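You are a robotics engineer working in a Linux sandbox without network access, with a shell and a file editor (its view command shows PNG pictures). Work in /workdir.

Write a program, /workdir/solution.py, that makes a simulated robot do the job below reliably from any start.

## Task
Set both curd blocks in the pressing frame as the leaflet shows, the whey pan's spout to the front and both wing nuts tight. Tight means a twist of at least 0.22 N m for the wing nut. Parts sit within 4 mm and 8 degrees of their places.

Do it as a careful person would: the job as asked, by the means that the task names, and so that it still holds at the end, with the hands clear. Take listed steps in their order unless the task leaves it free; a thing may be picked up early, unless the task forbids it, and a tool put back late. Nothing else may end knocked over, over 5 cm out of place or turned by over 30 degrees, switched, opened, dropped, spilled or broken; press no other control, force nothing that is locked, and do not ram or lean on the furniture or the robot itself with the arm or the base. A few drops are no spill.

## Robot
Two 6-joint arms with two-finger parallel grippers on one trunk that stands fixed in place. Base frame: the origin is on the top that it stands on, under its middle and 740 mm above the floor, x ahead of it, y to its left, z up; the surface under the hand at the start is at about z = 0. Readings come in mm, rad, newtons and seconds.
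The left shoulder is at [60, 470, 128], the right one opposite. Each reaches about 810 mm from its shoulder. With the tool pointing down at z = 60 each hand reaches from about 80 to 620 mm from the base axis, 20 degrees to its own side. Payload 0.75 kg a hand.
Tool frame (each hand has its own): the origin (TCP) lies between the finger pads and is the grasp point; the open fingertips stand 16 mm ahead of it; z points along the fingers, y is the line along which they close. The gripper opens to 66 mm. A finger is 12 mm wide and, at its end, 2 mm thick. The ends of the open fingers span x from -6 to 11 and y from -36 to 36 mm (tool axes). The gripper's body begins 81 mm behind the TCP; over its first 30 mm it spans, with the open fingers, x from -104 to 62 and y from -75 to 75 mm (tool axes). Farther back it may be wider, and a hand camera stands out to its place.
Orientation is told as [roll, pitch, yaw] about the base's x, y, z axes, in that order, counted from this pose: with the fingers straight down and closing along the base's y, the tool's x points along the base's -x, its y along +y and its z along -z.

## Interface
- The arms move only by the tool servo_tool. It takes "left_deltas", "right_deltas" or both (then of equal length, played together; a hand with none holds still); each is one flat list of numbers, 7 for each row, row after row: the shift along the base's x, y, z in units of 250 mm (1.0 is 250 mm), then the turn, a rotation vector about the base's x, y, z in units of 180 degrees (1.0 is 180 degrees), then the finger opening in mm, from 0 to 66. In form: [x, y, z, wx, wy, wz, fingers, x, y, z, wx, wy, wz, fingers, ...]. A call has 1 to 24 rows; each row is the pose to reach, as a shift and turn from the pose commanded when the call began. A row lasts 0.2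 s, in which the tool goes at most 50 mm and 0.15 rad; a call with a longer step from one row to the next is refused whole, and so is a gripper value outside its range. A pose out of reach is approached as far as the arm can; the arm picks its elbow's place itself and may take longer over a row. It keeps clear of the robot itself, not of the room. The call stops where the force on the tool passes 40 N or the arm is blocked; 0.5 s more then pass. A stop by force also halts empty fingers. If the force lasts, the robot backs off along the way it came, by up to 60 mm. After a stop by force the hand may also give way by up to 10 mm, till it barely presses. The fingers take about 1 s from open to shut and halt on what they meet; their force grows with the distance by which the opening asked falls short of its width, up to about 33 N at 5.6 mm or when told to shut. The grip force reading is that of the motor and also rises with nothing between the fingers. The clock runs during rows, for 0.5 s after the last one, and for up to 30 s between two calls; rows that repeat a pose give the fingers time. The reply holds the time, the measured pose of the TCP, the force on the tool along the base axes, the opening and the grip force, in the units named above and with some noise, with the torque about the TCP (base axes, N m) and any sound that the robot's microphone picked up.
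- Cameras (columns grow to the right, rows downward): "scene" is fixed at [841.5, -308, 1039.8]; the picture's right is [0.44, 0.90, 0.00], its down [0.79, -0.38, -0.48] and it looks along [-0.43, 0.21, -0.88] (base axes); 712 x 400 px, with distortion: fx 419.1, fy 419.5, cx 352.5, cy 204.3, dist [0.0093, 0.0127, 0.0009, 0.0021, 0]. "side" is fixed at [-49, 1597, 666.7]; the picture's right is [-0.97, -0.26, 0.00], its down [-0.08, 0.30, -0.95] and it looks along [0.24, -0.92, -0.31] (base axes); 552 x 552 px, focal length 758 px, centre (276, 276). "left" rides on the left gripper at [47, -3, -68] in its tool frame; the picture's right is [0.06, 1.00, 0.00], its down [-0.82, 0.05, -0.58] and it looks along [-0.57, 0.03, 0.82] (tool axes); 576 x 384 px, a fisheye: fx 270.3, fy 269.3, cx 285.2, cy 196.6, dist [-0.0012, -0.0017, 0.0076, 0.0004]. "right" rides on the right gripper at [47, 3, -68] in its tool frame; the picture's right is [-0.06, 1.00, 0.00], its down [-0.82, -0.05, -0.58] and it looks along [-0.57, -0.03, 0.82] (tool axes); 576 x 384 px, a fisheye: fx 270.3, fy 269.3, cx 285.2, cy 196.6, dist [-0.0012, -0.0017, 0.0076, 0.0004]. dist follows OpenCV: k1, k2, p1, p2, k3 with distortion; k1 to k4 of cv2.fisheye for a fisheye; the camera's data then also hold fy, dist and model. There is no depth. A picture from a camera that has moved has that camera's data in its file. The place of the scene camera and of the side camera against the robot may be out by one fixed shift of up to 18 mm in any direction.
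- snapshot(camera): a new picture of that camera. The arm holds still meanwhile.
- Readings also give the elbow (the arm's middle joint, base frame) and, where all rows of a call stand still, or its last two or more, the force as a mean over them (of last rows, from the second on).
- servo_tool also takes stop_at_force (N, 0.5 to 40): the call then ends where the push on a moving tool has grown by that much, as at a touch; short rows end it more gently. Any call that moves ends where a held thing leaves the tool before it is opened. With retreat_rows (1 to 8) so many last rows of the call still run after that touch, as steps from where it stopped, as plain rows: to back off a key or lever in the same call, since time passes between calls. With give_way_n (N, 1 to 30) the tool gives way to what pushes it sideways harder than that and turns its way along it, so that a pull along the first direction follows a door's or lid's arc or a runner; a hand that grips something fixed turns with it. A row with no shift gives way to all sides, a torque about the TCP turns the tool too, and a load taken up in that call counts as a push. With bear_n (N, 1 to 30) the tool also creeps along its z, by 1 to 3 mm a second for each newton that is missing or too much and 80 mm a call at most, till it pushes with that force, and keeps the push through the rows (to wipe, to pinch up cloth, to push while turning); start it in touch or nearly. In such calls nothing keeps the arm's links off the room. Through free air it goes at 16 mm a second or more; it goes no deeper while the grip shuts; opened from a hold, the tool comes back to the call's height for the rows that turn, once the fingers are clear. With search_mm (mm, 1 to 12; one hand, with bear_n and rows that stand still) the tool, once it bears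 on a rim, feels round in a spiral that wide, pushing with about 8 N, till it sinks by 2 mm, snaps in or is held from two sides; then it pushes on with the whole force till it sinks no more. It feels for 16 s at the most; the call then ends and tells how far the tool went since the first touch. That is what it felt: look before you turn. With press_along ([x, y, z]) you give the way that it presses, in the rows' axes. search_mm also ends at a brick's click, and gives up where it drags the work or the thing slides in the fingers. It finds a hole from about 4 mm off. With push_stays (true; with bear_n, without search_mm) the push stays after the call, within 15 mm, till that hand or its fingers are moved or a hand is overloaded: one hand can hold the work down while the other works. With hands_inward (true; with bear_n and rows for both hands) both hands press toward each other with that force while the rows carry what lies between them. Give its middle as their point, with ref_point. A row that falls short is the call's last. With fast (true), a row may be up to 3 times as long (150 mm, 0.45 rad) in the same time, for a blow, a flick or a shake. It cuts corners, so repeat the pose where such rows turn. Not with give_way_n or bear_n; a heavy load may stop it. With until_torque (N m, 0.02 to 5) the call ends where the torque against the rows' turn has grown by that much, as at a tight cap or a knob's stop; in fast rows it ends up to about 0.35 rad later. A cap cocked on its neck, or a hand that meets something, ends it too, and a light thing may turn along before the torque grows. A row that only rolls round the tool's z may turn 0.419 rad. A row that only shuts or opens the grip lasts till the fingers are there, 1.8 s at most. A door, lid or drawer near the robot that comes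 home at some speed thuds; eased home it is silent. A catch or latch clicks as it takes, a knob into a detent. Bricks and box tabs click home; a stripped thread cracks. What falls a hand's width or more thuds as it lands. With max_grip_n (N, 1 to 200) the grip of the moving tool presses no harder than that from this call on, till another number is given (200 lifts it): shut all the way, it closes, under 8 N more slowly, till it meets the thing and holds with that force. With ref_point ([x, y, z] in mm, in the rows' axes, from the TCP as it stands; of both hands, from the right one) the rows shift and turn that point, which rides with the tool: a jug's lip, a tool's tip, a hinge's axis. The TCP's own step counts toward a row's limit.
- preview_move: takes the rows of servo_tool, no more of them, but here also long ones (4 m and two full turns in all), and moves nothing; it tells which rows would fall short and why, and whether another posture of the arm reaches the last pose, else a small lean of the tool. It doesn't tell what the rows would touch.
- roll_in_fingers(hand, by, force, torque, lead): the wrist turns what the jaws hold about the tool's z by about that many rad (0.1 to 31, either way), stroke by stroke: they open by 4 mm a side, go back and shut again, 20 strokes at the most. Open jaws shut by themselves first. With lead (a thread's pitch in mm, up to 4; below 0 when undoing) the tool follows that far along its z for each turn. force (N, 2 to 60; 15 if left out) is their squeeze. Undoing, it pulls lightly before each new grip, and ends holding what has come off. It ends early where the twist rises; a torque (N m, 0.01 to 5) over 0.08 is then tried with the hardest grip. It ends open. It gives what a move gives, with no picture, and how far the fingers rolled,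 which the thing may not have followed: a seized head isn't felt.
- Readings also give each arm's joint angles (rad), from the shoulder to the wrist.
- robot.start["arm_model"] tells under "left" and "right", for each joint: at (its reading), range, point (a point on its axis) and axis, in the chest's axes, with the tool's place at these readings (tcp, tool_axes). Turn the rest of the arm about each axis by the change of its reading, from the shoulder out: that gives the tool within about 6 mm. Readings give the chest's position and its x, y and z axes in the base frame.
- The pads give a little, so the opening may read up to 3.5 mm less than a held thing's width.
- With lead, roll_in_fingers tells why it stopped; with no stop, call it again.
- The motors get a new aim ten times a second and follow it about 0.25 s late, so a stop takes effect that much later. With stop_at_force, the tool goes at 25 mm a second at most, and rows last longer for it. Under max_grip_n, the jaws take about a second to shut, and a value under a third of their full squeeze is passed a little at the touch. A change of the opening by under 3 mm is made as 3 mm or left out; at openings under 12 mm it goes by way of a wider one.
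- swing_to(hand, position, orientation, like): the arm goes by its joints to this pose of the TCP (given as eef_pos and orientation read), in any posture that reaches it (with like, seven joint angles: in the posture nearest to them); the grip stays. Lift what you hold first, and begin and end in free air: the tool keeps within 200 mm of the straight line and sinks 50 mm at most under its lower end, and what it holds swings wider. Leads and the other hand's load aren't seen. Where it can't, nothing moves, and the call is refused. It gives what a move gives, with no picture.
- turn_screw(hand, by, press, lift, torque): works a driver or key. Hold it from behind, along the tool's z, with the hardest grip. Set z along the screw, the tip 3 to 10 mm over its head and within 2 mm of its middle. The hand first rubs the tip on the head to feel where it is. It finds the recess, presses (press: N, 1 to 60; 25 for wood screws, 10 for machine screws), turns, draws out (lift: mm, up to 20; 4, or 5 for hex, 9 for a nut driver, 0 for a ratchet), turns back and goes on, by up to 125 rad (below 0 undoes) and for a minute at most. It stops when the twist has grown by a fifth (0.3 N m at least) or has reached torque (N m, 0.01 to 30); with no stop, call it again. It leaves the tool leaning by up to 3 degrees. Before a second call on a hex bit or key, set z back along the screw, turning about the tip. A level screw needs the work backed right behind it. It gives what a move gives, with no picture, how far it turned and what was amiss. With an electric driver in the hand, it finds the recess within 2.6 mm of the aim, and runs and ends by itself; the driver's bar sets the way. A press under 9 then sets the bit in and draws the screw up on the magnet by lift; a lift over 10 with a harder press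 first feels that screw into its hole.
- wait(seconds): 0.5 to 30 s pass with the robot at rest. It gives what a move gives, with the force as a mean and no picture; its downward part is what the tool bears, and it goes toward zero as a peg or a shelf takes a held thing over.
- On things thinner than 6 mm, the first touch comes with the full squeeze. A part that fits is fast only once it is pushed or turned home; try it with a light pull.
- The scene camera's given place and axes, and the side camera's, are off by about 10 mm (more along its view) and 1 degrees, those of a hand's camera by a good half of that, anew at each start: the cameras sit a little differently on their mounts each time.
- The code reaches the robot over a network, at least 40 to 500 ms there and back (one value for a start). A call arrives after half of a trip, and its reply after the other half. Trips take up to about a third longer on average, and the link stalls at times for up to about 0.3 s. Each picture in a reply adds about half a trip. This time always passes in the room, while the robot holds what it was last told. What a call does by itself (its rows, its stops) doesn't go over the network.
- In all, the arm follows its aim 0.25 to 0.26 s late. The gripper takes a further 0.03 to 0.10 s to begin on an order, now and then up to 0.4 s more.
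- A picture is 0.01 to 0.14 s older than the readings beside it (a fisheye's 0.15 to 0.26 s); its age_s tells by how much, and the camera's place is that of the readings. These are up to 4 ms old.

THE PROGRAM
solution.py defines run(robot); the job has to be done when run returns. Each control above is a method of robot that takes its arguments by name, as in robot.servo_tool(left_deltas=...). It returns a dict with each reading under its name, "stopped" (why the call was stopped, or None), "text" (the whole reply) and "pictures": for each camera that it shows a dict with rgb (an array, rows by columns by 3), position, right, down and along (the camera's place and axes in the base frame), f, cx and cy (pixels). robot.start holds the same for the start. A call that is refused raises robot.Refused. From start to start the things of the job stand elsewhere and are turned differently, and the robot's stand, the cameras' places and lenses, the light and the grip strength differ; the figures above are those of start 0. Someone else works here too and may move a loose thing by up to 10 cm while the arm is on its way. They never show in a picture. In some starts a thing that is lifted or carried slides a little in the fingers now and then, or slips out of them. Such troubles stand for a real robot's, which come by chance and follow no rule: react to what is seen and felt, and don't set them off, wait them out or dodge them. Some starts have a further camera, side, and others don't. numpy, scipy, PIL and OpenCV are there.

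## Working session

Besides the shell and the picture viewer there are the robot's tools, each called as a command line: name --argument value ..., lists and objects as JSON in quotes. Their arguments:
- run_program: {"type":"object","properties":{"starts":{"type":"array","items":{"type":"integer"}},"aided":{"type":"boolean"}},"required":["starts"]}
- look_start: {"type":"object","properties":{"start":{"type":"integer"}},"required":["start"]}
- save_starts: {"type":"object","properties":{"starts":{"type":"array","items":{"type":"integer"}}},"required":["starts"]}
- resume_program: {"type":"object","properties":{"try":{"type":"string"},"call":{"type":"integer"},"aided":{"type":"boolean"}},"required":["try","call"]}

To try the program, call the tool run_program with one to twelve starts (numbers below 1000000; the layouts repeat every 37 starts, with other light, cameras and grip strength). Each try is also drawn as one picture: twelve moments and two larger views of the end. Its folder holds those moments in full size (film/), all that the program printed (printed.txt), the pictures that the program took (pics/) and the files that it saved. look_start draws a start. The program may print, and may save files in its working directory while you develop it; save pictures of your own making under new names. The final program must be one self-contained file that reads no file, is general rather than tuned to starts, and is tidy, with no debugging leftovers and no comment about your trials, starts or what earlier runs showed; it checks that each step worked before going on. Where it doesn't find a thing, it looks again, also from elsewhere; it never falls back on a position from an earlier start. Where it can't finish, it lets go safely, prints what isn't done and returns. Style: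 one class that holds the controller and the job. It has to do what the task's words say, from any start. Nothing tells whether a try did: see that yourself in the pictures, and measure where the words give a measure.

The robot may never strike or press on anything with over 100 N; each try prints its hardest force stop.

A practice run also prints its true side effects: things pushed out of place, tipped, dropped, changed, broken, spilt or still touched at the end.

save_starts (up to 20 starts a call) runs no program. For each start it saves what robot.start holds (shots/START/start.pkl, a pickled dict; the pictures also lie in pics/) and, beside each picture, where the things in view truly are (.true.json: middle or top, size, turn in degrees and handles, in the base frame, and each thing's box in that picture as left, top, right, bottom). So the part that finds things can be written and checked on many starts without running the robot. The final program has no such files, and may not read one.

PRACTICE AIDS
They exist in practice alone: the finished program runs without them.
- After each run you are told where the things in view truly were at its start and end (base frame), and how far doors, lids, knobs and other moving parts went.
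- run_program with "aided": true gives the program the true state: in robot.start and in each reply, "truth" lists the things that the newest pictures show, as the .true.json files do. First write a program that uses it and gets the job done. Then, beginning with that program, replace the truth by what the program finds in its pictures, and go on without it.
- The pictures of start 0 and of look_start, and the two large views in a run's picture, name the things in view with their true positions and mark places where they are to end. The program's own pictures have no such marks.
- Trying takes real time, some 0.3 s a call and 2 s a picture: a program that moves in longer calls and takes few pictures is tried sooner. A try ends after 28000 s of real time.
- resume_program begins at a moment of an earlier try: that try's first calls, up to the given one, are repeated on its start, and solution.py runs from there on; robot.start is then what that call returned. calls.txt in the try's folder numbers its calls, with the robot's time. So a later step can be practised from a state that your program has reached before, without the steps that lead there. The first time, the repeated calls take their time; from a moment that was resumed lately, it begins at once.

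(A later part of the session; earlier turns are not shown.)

View /workdir/runs/058_start148/film.png

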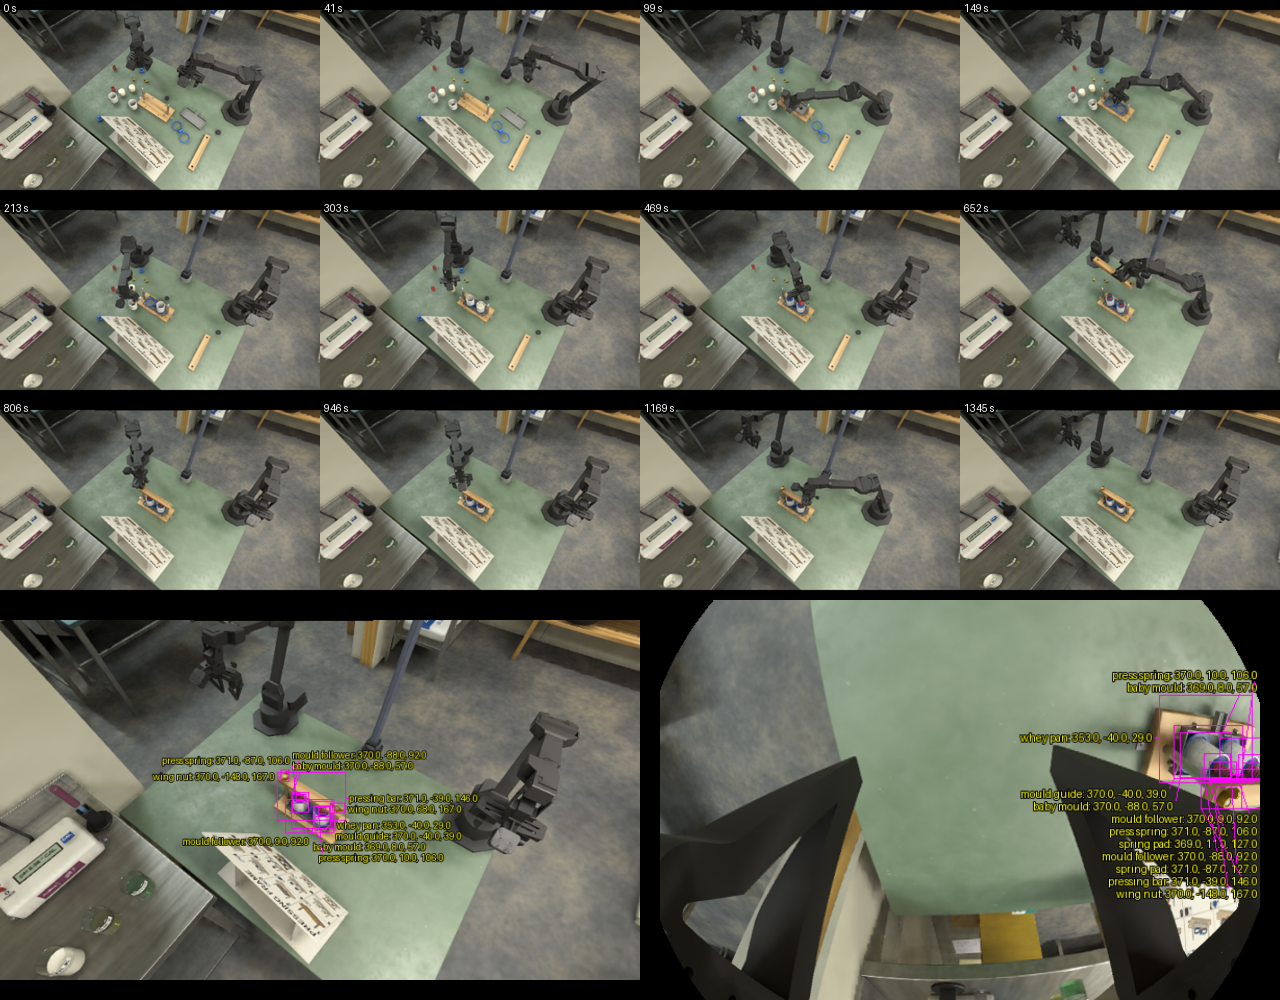

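```bash
cd /workdir && for s in 142 143 144 145 146 147 148 149 150 151 152 153; do d=runs/058_start$s; echo "== $s: $(grep swing_to $d/calls.txt | awk '{printf "%s(%ds) ", $1, $2}')"; done; cut -d' ' -f4- runs/058_start*/calls.txt | sort | uniq -c | sort -rn | head; grep -n "swing_to" solution.py; sed -n '/def command/,/def learn_leads/p' solution.py; cat dev/snaps.py
```

```text
== 142: 1(0s) 4(4s) 372(708s) 566(1097s) 604(1177s) 715(1390s) 730(1415s) 748(1449s) 
== 143: 1(0s) 4(4s) 515(890s) 679(1188s) 698(1221s) 
== 144: 1(0s) 4(5s) 582(1167s) 740(1500s) 765(1549s) 
== 145: 1(0s) 4(5s) 364(714s) 566(1162s) 621(1298s) 724(1503s) 742(1540s) 
== 146: 1(0s) 4(5s) 41(83s) 524(1039s) 552(1099s) 684(1371s) 701(1406s) 
== 147: 1(0s) 4(4s) 415(738s) 585(1052s) 614(1109s) 632(1140s) 636(1145s) 763(1379s) 781(1413s) 
== 148: 1(0s) 4(5s) 40(76s) 43(82s) 240(435s) 302(552s) 529(972s) 564(1045s) 711(1304s) 729(1338s) 
== 149: 1(0s) 4(4s) 107(198s) 304(522s) 418(760s) 632(1119s) 794(1414s) 815(1451s) 
== 150: 1(0s) 4(4s) 43(77s) 77(134s) 138(237s) 299(504s) 366(618s) 565(969s) 579(998s) 605(1048s) 721(1265s) 741(1300s) 
== 151: 1(0s) 4(4s) 41(82s) 416(802s) 426(816s) 558(1057s) 709(1351s) 731(1391s) 
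== 152: 1(0s) 4(5s) 68(132s) 561(1096s) 710(1401s) 728(1437s) 
== 153: 1(0s) 4(4s) 533(944s) 670(1200s) 691(1239s) 
   6208 servo_tool
   2597 snapshot
     90 swing_to
1267:            self.take_readings(self.robot.swing_to(
    def command(self, arm, aims, opening, **options):
        """Sends poses of the tool, one a row, and keeps track of what the motors are aimed at.
        Gives the reason if the move was stopped."""
        arm.fingers = opening
        for first in range(0, len(aims), 24):
            rows = [np.r_[difference(aim, arm.aim) / ROW_UNITS, opening]
                    for aim in aims[first:first + 24]]
            reply = self.robot.servo_tool(
                **{arm.side + '_deltas': np.concatenate(rows).tolist()}, **options)
            self.take_readings(reply)
            arm.aim = aims[first + len(rows) - 1]
            if 'now the measured' in reply['text']:
                arm.aim = arm.reading
            stopped = reply['stopped'] or 'out of reach' in reply['text'] and 'out of reach'
            arm.adrift = arm.adrift or bool(stopped)
            if arm.load and opening == 0 and (arm.opening < arm.least_width
                                              or 'left the tool' in reply['text']):
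                raise Slipped
            if stopped:
                return stopped
        return None

    def relax(self, arm):
        """Aims the motors where their joints rest without pulling against their friction.
        After a stop their aim is not known, and only a move to a given pose settles it."""
        joints = solve_joints(arm.side, arm.reading)
        joints += (joint_loads(arm.side, joints) * arm.leads)[:, 0]
        joints = np.clip(joints, *JOINT_RANGE.T)
        aim = chain(arm.side, joints)[6]
        if not arm.adrift:
            self.command(arm, [aim], arm.fingers)
            return
        angles = Rotation.from_matrix((aim @ DOWNWARD)[:3, :3]).as_euler('xyz')
        try:
            self.take_readings(self.robot.swing_to(
                hand=arm.side, position=aim[:3, 3].tolist(), orientation=angles.tolist(),
                like=np.insert(joints * JOINT_SIGNS[arm.side], 2, 0).tolist()))
            arm.aim, arm.adrift = aim, False
        except self.robot.Refused:
            pass

    def follow(self, arm, postures, hold=1, touching=False, **options):
        """Plays true postures, one a row, with each motor's aim leading by its joint's friction."""
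        if arm.adrift:
            self.relax(arm)
        targets = [posture - self.joint_errors(arm) for posture in postures]
        targets = [solve_joints(arm.side, arm.reading)] + targets + targets[-1:] * hold
        lead, aims = solve_joints(arm.side, arm.aim) - targets[0], [arm.aim]
        for before, after in zip(targets, targets[1:]):
            sag, friction = (joint_loads(arm.side, after) * arm.leads).T
            lead = np.clip(lead + 20 * (after - before), sag - friction, sag + friction)
            for target in [before] * (len(aims) == 1) + [after]:
                aims += steps_between(aims[-1], chain(arm.side, target + lead)[6], 48, 0.145)
        stopped = self.command(arm, aims[1:], arm.fingers, **options)
        if not stopped and not touching:
            way = (lead - sag) / friction
            self.learn_leads(arm, np.where(np.abs(way) > 0.9, np.sign(way), 0))
        return stopped

    @staticmethod
    def learn_leads(arm, ways):
import sys,glob,os
# snaps.py run t0 t1 -> picture files
d='/workdir/runs/'+sys.argv[1]; t0,t1=map(float,sys.argv[2:4])
calls=[l.split() for l in open(d+'/calls.txt')]
sn=[(int(c[0]),float(c[1])) for c in calls if c[3]=='snapshot']
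fs=[f for f in sorted(glob.glob(d+'/pics/*.png'),key=lambda f:int(os.path.basename(f).split('_')[0])) if not os.path.basename(f).startswith('000')]
assert len(fs)==len(sn),(len(fs),len(sn))
for (n,t),f in zip(sn,fs):
    if t0<=t<=t1:
        print(f) if len(sys.argv)<5 else print(n,t,os.path.basename(f))
```

```bash
cd /workdir && cat src/7_nuts.py src/8_job.py src/9_run.py
```

```text
    # ------------------------------------------------------------ the wing nuts

    def catch_thread(self, plan):
        """Turns the held nut onto its stud; True if it then withstands a light pull."""
        arm, nut, seat = plan.arm, plan.thing, plan.seat

        def screw(angle, drop, **options):
            stud, grip = self.seat_pose(seat), inverse(self.local_pose(nut))
            top = stud @ shift(z=drop) @ turn(Z_AXIS, heading(inverse(stud) @ self.pose_of(nut)))
            path = [nearest_posture(arm.side, top @ turn(Z_AXIS, -part * angle), grip)
                    for part in np.linspace(0, 1, 25)]
            return self.travel(arm, (path, 8), hold=2, touching=True, **options)

        start = arm.joints[5]
        if screw(STROKE_END - start, seat.drop - 0.5, until_torque=0.15):
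            screw(start - arm.joints[5] - 0.3, 0)
            return False
        pulled = nearest_posture(arm.side, shift(z=4.5) @ self.pose_of(nut),
                                 inverse(self.local_pose(nut)))
        self.glide(arm, chain(arm.side, pulled)[6], 3, hold=2, touching=True)
        self.loosen(nut, np.c_[self.sway(nut), (0, 0, 0, 0, 0, 0.15)])
        self.look(arm, nut)
        caught = self.off_seat(nut, seat)[1] < 1.5
        if caught:
            self.relax(arm)
        return caught

    def stroke(self, arm, step):
        """Turns the fork on by step a row; True if the nut is tight before the stroke's end."""
        tight = False
        if self.roll(arm, STROKE_END, FORK_OPENING, step, until_torque=0.12):
            for _ in range(14):
                self.roll(arm, solve_joints(arm.side, arm.aim)[5] + 0.03, FORK_OPENING)
                tight = -arm.torque @ arm.reading[:3, 2] > TIGHT_TWIST
                if tight:
                    break
            self.roll(arm, arm.joints[5] - 0.15, FORK_OPENING)
        self.set_fingers(arm, FULL_OPENING)
        return tight

    def tighten(self, nut):
        """Runs the nut down its stud, half a turn a stroke, until it is tight on the bar."""
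        arm, stud = nut.arm, shift(0, np.sign(nut.base[1, 3]) * STUD_Y)

        def follow_nut(turned):
            rest = self.local_pose(nut)
            place = stud @ shift(z=rest[2, 3] - PITCH * turned / (2 * np.pi))
            for doubt in (0.15, 0.6):
                self.admit(nut, place @ turn(Z_AXIS, heading(rest) - turned), self.frame,
                           (0.3, 0.3, 0.4, 0.003, 0.003, doubt))
                if self.support(self.look(arm), nut) > 0.65:
                    break
            return self.local_pose(nut)[2, 3] - BAR_TOP

        def goal(height=APPROACH):
            joints = nearest_posture(arm.side, shift(z=height) @ self.pose_of(nut) @ FORK)
            joints[5] = wrapped(joints[5] + STROKE_END - ACROSS, np.pi) - STROKE_END + ACROSS
            return chain(arm.side, joints)[6]

        self.park(self.other(arm))
        arm.fingers, nut.tight = FULL_OPENING, False
        if not any(self.go(arm, goal(), hold=2) for _ in range(3)):
            raise Stuck('a wing nut cannot be reached')
        gap = follow_nut(0)
        for _ in range(24):
            start = solve_joints(arm.side, goal(0))[5] - self.joint_errors(arm)[5]
            self.roll(arm, start, FULL_OPENING)
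            self.settle(arm, lambda: goal(0), 1.5, 1.5, 3)
            self.relax(arm)
            tight = self.stroke(arm, 0.39 if gap > 2.5 else 0.08)
            gap = follow_nut(max(arm.joints[5] - start - FORK_PLAY, 0))
            if tight and gap < 2:
                self.lift(arm, APPROACH)
                nut.tight = True
                return
        raise Stuck('a wing nut does not get tight')

    # ------------------------------------------------------------ the job

    def look_around(self, arm, outlook):
        self.park(self.other(arm))
        arm.fingers = FULL_OPENING
        if self.go(arm, self.outlook(arm, *outlook), hold=2):
            if not arm.calibrated:
                arm.calibrated = self.calibrate_fingers(self.take_picture(arm))
            self.discover(self.look(arm))

    def search(self, things):
        """Looks for those of the things that are missing: near where they were, then all round,
        where they may also have been knocked over."""
        views = [(arm, outlook) for outlooks in (MORE_OUTLOOKS, OUTLOOKS) for arm in self.arms
                 for outlook in outlooks]
        for thing in things:
            if thing.trust == 0:
                views.sort(key=lambda view: np.linalg.norm(
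                    carry(self.outlook(view[0], *view[1]), np.array([-90, 0, 270]))
                    - self.pose_of(thing)[:3, 3]))
        for number, (arm, outlook) in enumerate(views[:2] + views):
            for thing in things:
                if thing.trust == 0 and number == 2:
                    self.suspect_fall(thing)
            if any(thing.trust < 1 for thing in things):
                self.look_around(arm, outlook)
        missing = [thing.kind for thing in things if thing.trust < 1 and thing is not self.leaflet]
        if missing:
            raise Stuck('not found: ' + ', '.join(missing))

    def survey(self):
        """Calibrates the hands and finds all things, first with one hand, then with the other."""
        left, right = self.arms
        for arm in self.arms:
            posture = solve_joints(arm.side, self.outlook(arm, *OUTLOOKS[0]))
            self.travel(arm, ([posture], PACES[1]), hold=2)
            arm.calibrated = self.calibrate_fingers(self.take_picture(arm))
        self.doubt[right.offset.start, right.offset.start] = 0
        for outlook in OUTLOOKS:
            self.look_around(right, outlook)
        self.loosen_waist(right)
        for outlook in OUTLOOKS[::-1]:
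            self.look_around(left, outlook)
        self.search(self.things)
        frame = self.frame
        frame.base = frame.base @ turn(Z_AXIS, np.pi * round(heading(frame.base) / np.pi))

    def move(self, plan):
        """Takes the thing to the plan's seat; True if it rests there."""
        arm, thing, seat = plan.arm, plan.thing, plan.seat
        try:
            if plan.way is not None:
                return self.drag(plan)
            if not self.take(plan):
                return (bool(thing.parent and seat.on)
                        and self.rests_in(arm, thing, seat, self.pose_of(thing)))
            for _ in range(3 if seat.threaded else 1):
                if seat.threaded:
                    tool = self.seat_pose(seat) @ inverse(self.local_pose(thing))
                    plan.end = solve_joints(arm.side, tool)[5] + STROKE_END
                if self.put(plan) and (not seat.threaded or self.catch_thread(plan)):
                    return self.release(arm, seat)
            self.put_aside(arm)
        except Slipped:
            if self.off_seat(thing, seat)[0] < seat.play + 3:
                return self.release(arm, seat)
            self.lose(thing)
            self.unload(arm, FULL_OPENING)
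            self.lift(arm, APPROACH)
            self.discover(self.look(arm))
        return False

    def check_stacks(self):
        """Ends the job if an installed part has not shown in its seat in many pictures on end."""
        for thing in self.installed:
            if thing.kind in TOPPLING and thing.misses > 7:
                self.installed = [done for done in self.installed if done is not thing]
                raise Stuck(f'a {thing.kind} has been knocked out of its seat')

    def next_move(self, things, seat):
        """Finds the things and plans a move toward the seat. Where there is none, they are sought
        anew, as they may have rolled on or been moved."""
        for _ in range(3):
            self.search(things)
            wanted = [thing for thing in things if thing.parent] or things
            plan = self.plan(wanted, seat) or self.plan_clearing(wanted, seat)
            if plan:
                return plan
            for thing in wanted:
                thing.trust *= thing.parent is not None
        raise Stuck(f'the {things[0].kind} cannot be reached')

    def install(self, kind, on, place):
        """Gets a part of this kind into its seat, a place in the axes of the thing it rests on."""
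        handling = HANDLING[kind]
        seat = Record(on=on, place=place, rims=handling.rims, drop=handling.drop,
                      play=handling.play, threaded=kind == 'nut')
        loose = [thing for thing in self.things
                 if thing.kind == kind and not any(thing is done for done in self.installed)]
        for _ in range(20):
            self.check_stacks()
            plan = self.next_move(loose, seat)
            thing = plan.thing
            thing.arm = plan.arm
            if not self.move(plan):
                thing.failures.append(plan)
                if len(thing.failures) > 1:
                    self.suspect_fall(thing)
            elif plan.seat is seat:
                self.installed.append(thing)
                return thing
            else:
                thing.failures = []
        raise Stuck(f'the {kind} does not go into its seat')

    def assemble(self):
        """The leaflet's steps, in its order. The first nut is gone over again at the end, as the
        second may have drawn the bar down."""
        pan = self.install('pan', self.frame, shift(z=20))
        guide = self.install('guide', pan, shift(z=4))
        moulds = [self.install('mould', guide, shift(y=y)) for y in (RING_Y, -RING_Y)]
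        for mould in moulds:
            self.install('curd', mould, shift(z=4))
        followers = [self.install('follower', mould, shift(z=50)) for mould in moulds]
        springs = [self.install('spring', follower, shift(z=12)) for follower in followers]
        for spring in springs:
            self.install('pad', spring, shift(z=32))
        self.install('bar', self.frame, shift(z=SHOULDER_Z))
        for side in SIDES:
            self.tighten(self.install('nut', self.frame, shift(0, side * STUD_Y, STUD_TOP - 3)))
        self.tighten(self.installed[-2])

    def stand_back(self, arm):
        """Puts down what the hand still holds, at worst on what is under it, and parks the arm."""
        if arm.load:
            with contextlib.suppress(Stuck, Slipped):
                self.put_aside(arm)
        if arm.load:
            with contextlib.suppress(Slipped):
                drop = shift(z=-self.pose_of(arm.load)[2, 3])
                self.glide(arm, drop @ self.pose_of(arm), 4, stop_at_force=15)
            self.unload(arm, FULL_OPENING)
        self.park(arm)

    def run(self):
        try:
            self.survey()
            self.assemble()
        except (Stuck, self.robot.Refused) as trouble:
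            left = [thing.kind for thing in self.things[2:]
                    if not any(thing is done for done in self.installed)]
            print(f'Not done, as {trouble}. Not in place: {", ".join(left) or "nothing"}. '
                  f'Wing nuts not tight: {2 - sum(thing.tight for thing in self.things)}.')
        for arm in self.arms:
            with contextlib.suppress(self.robot.Refused):
                self.stand_back(arm)


def run(robot):
    CurdPress(robot).run()
```

```bash
cd /workdir && cat dev/tile.py | head -30; cat > dev/around.py <<'EOF'
import sys,glob,os,cv2,numpy as np
# around.py out run:call ... -> rows of the pictures before/after that call
rows=[]
for spec in sys.argv[2:]:
    run,call=spec.split(':'); call=int(call)
    d='/workdir/runs/058_start'+run
    calls=[l.split() for l in open(d+'/calls.txt')]
    sn=[(int(c[0]),float(c[1])) for c in calls if c[3]=='snapshot']
    fs=[f for f in sorted(glob.glob(d+'/pics/*.png'),key=lambda f:int(os.path.basename(f).split('_')[0])) if not os.path.basename(f).startswith('000')]
    k=next(i for i,(n,t) in enumerate(sn) if n>call)
    ims=[]
    for i in range(k-2,k+3):
        im=cv2.resize(cv2.imread(fs[i]),(330,220),interpolation=cv2.INTER_AREA)
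        cv2.putText(im,f'{run} c{sn[i][0]} {sn[i][1]:.0f}s',(3,14),0,0.45,(0,255,255) if i<k else (0,255,0),1)
        ims.append(im)
    rows.append(np.hstack(ims))
cv2.imwrite(sys.argv[1],np.vstack(rows))
EOF
python dev/around.py tmp/ar1.png 142:372 145:364 146:41 147:415 148:40 148:240 && python dev/around.py tmp/ar2.png 148:302 149:107 149:304 149:418 150:43 150:77 && python dev/around.py tmp/ar3.png 150:138 150:299 150:366 151:41 151:416 151:426 152:68
```

```text
import cv2,glob,numpy as np,sys
# tile.py out cols scale flip files...
out,cols,sc,flip=sys.argv[1],int(sys.argv[2]),float(sys.argv[3]),int(sys.argv[4]); fs=sys.argv[5:]
ims=[]
for f in fs:
    im=cv2.imread(f)
    if flip: im=im[::-1,::-1]
    im=cv2.resize(im,None,fx=sc,fy=sc,interpolation=cv2.INTER_CUBIC if sc>1 else cv2.INTER_AREA)
    if ims and im.shape!=ims[0].shape: im=cv2.resize(im,ims[0].shape[1::-1])
    cv2.putText(im,f.split('/')[-1][:-4],(3,14),0,0.5,(0,255,255),1); ims.append(im)
while len(ims)%cols: ims.append(ims[0]*0)
cv2.imwrite(out,np.vstack([np.hstack(ims[r:r+cols]) for r in range(0,len(ims),cols)]))
```

View /workdir/tmp/ar1.png

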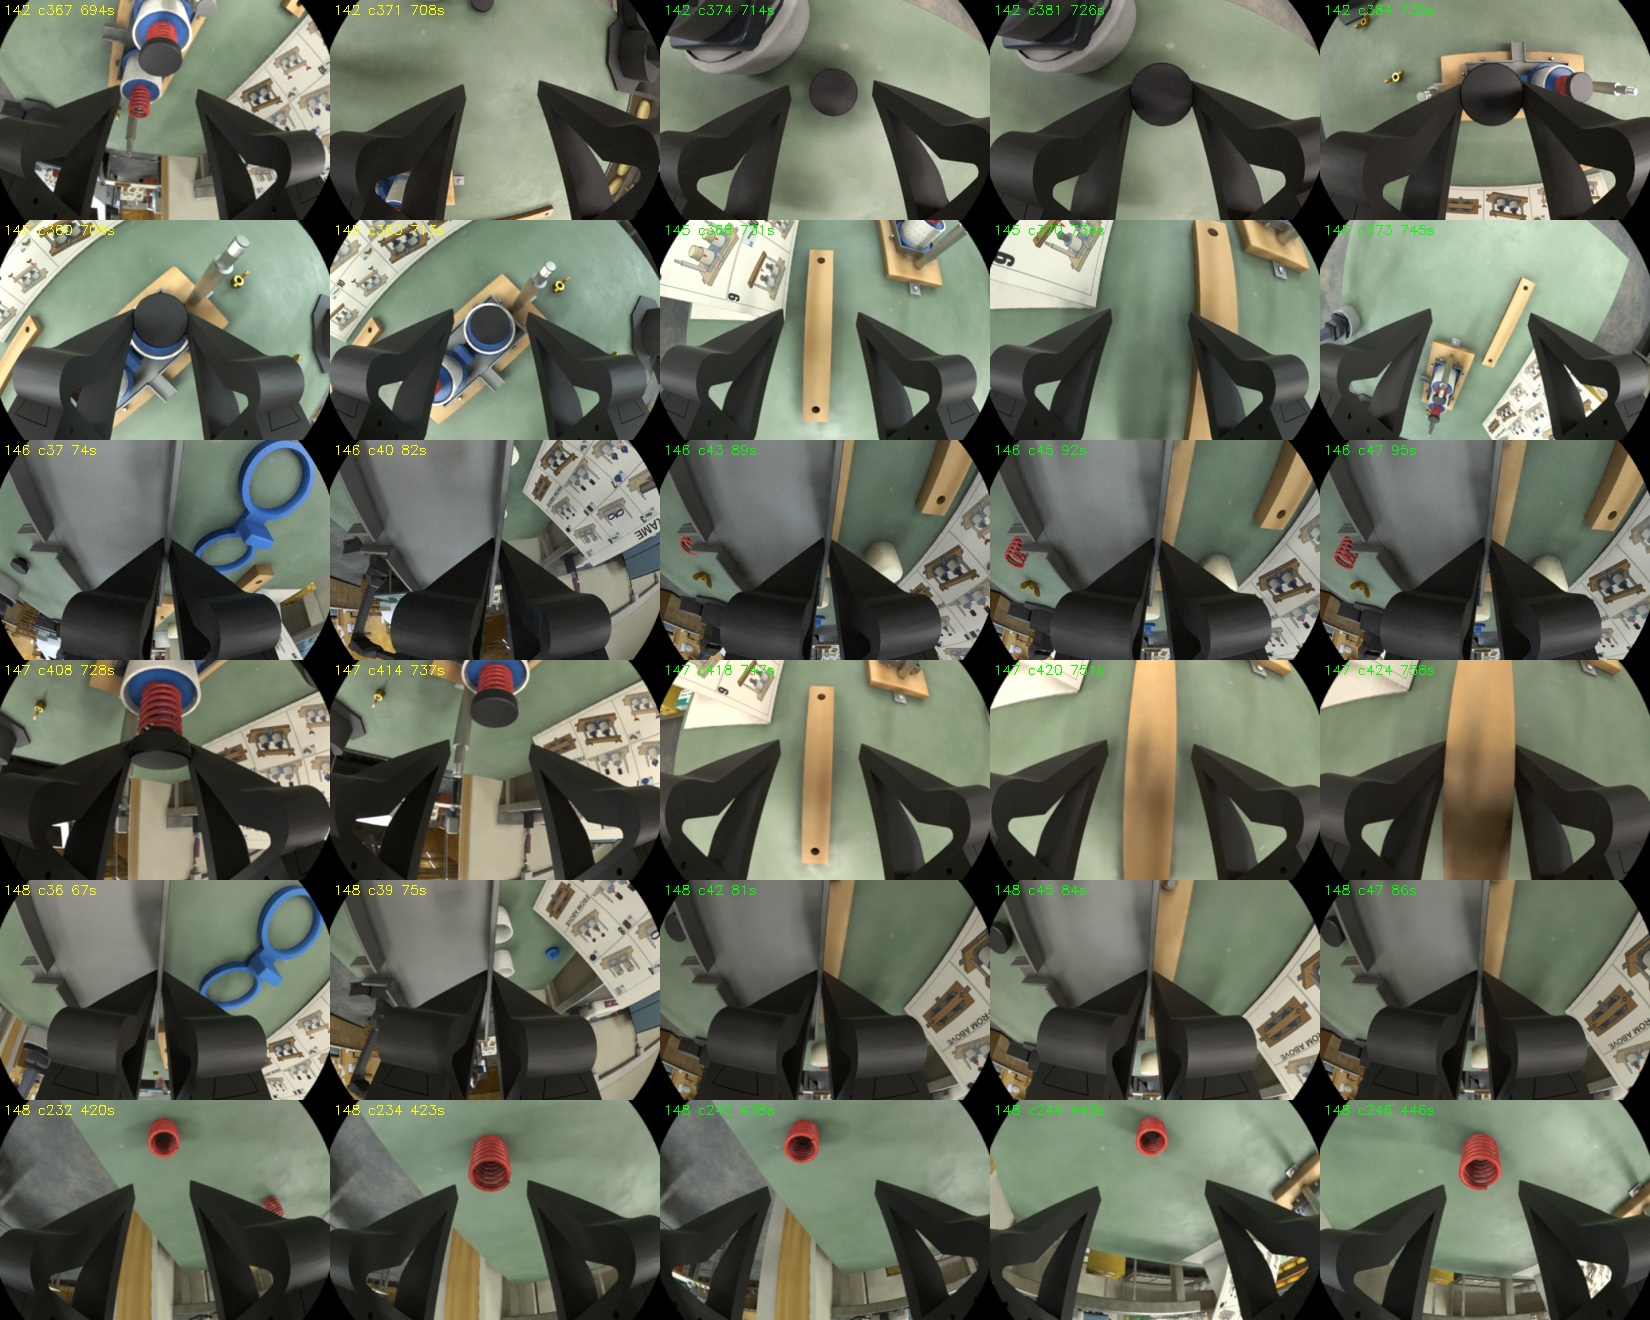

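View /workdir/tmp/ar2.png

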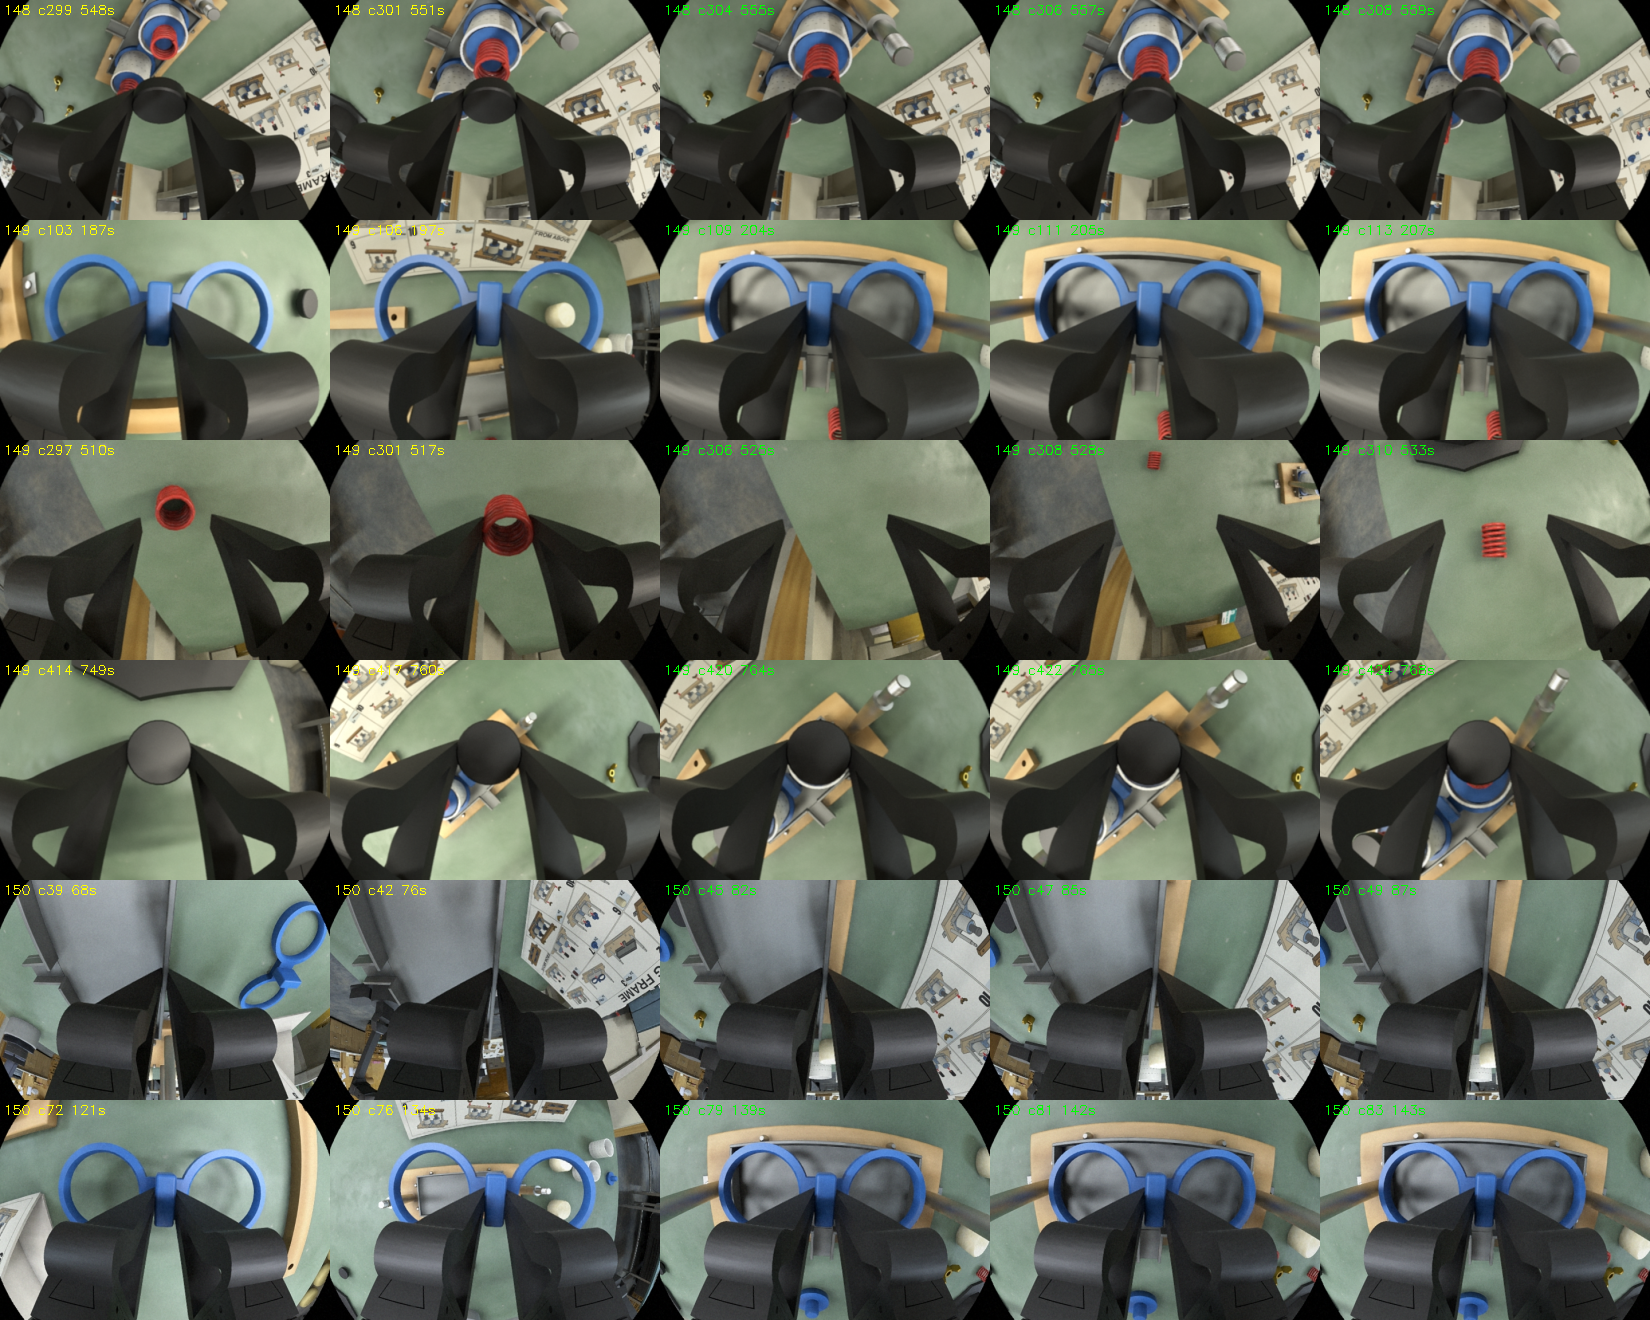

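View /workdir/tmp/ar3.png

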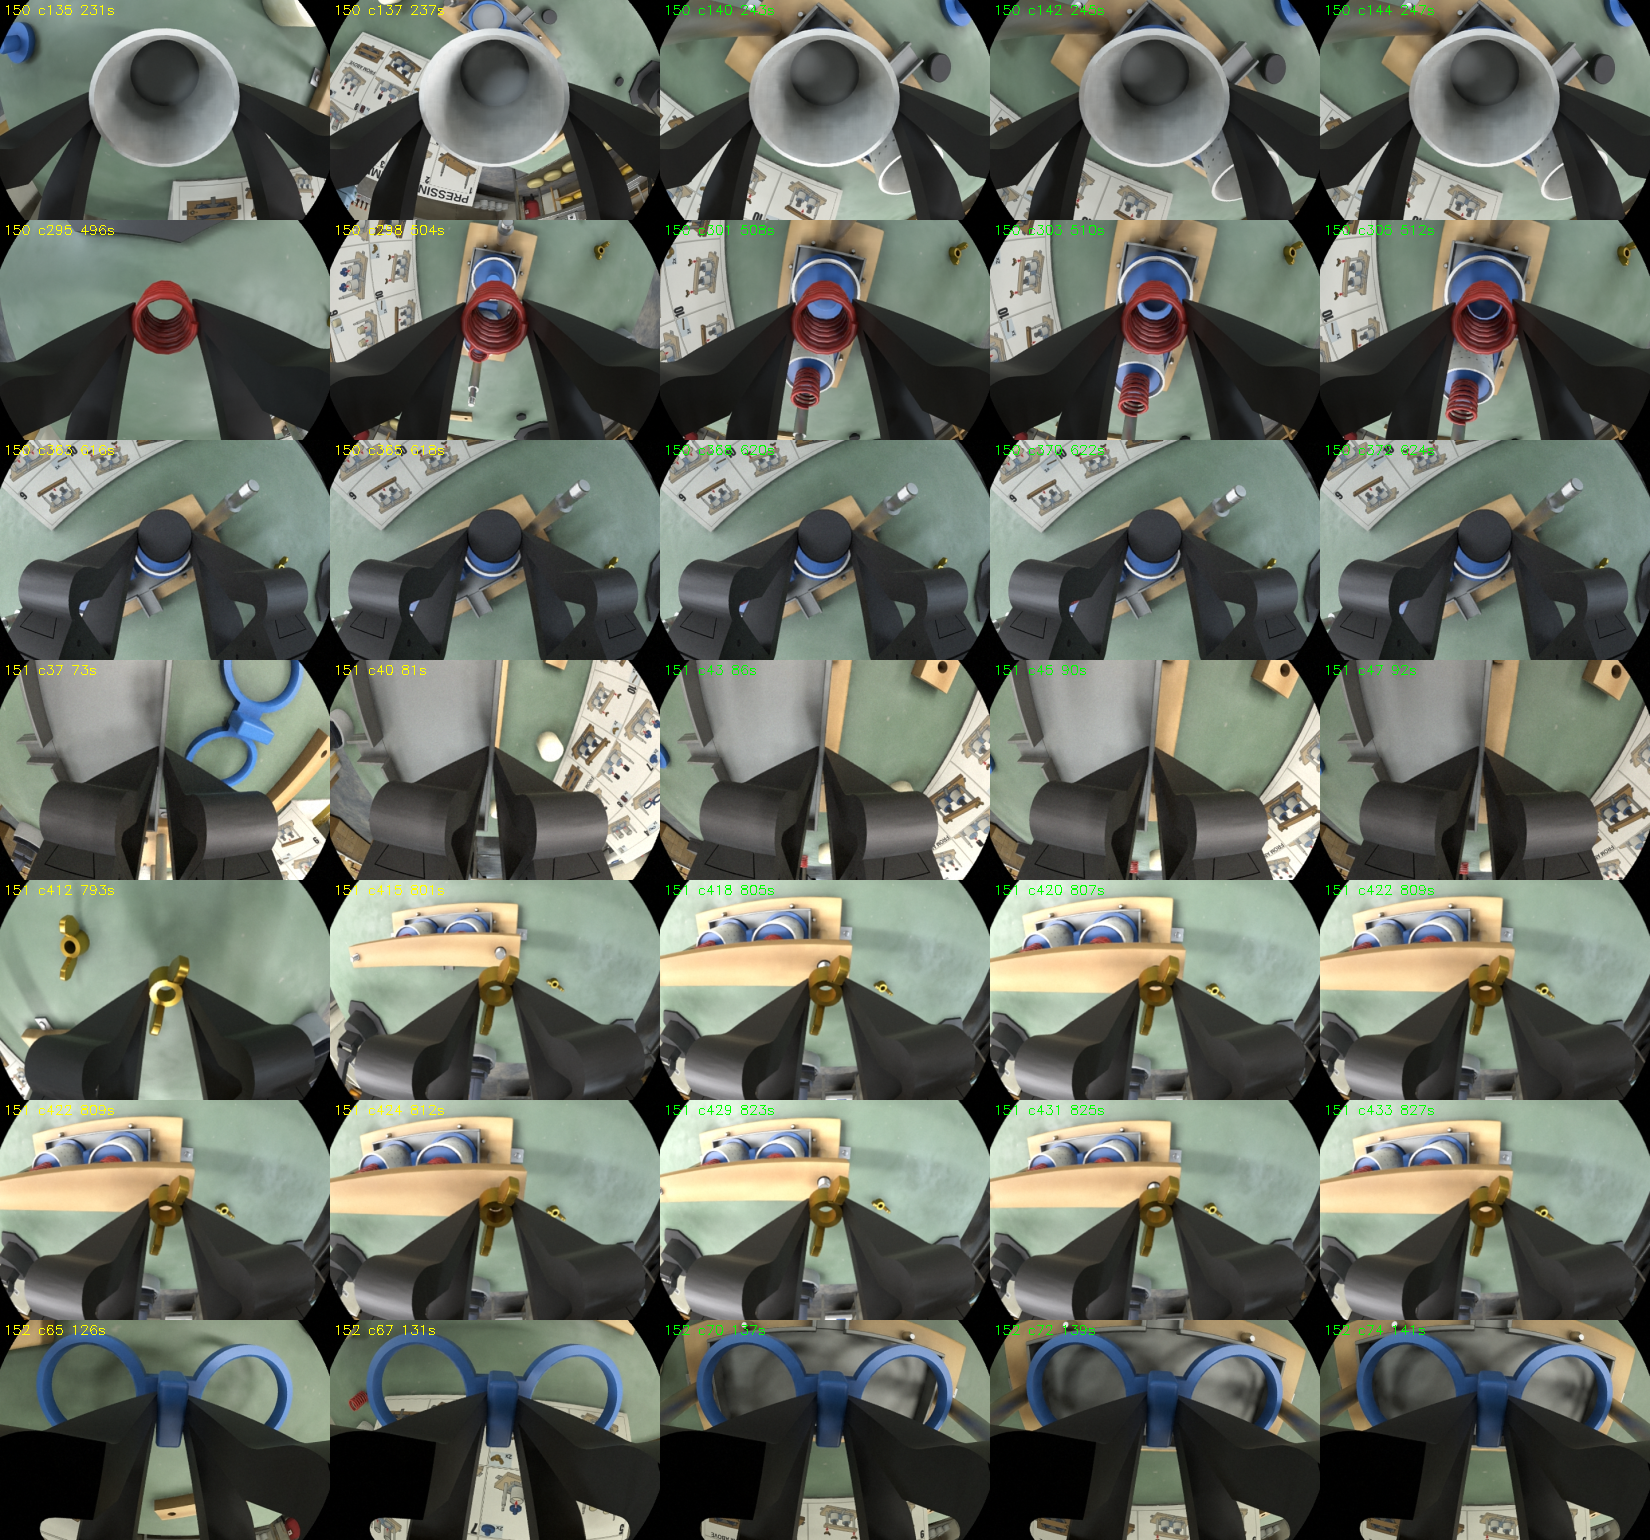

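```bash
cd /workdir && cat > dev/sheet.py <<'EOF'
import sys,glob,os,cv2,numpy as np
# sheet.py out run t0 t1 step
out,run,t0,t1,step=sys.argv[1],sys.argv[2],float(sys.argv[3]),float(sys.argv[4]),int(sys.argv[5])
d='/workdir/runs/058_start'+run
calls=[l.split() for l in open(d+'/calls.txt')]
sn=[(int(c[0]),float(c[1])) for c in calls if c[3]=='snapshot']
fs=[f for f in sorted(glob.glob(d+'/pics/*.png'),key=lambda f:int(os.path.basename(f).split('_')[0])) if not os.path.basename(f).startswith('000')]
ims=[]
for (n,t),f in list(zip(sn,fs))[::step]:
    if t0<=t<=t1:
        im=cv2.resize(cv2.imread(f),(140,93),interpolation=cv2.INTER_AREA)
        cv2.putText(im,f'{t:.0f}',(2,11),0,0.38,(0,255,255),1); ims.append(im)
while len(ims)%13: ims.append(ims[0]*0)
cv2.imwrite(out,np.vstack([np.hstack(ims[r:r+13]) for r in range(0,len(ims),13)]))
EOF
python dev/sheet.py tmp/s144.png 144 40 1250 1; python dev/sheet.py tmp/s145.png 145 40 1250 1; python dev/sheet.py tmp/s149.png 149 40 1150 1
```

```text
(no output)
```

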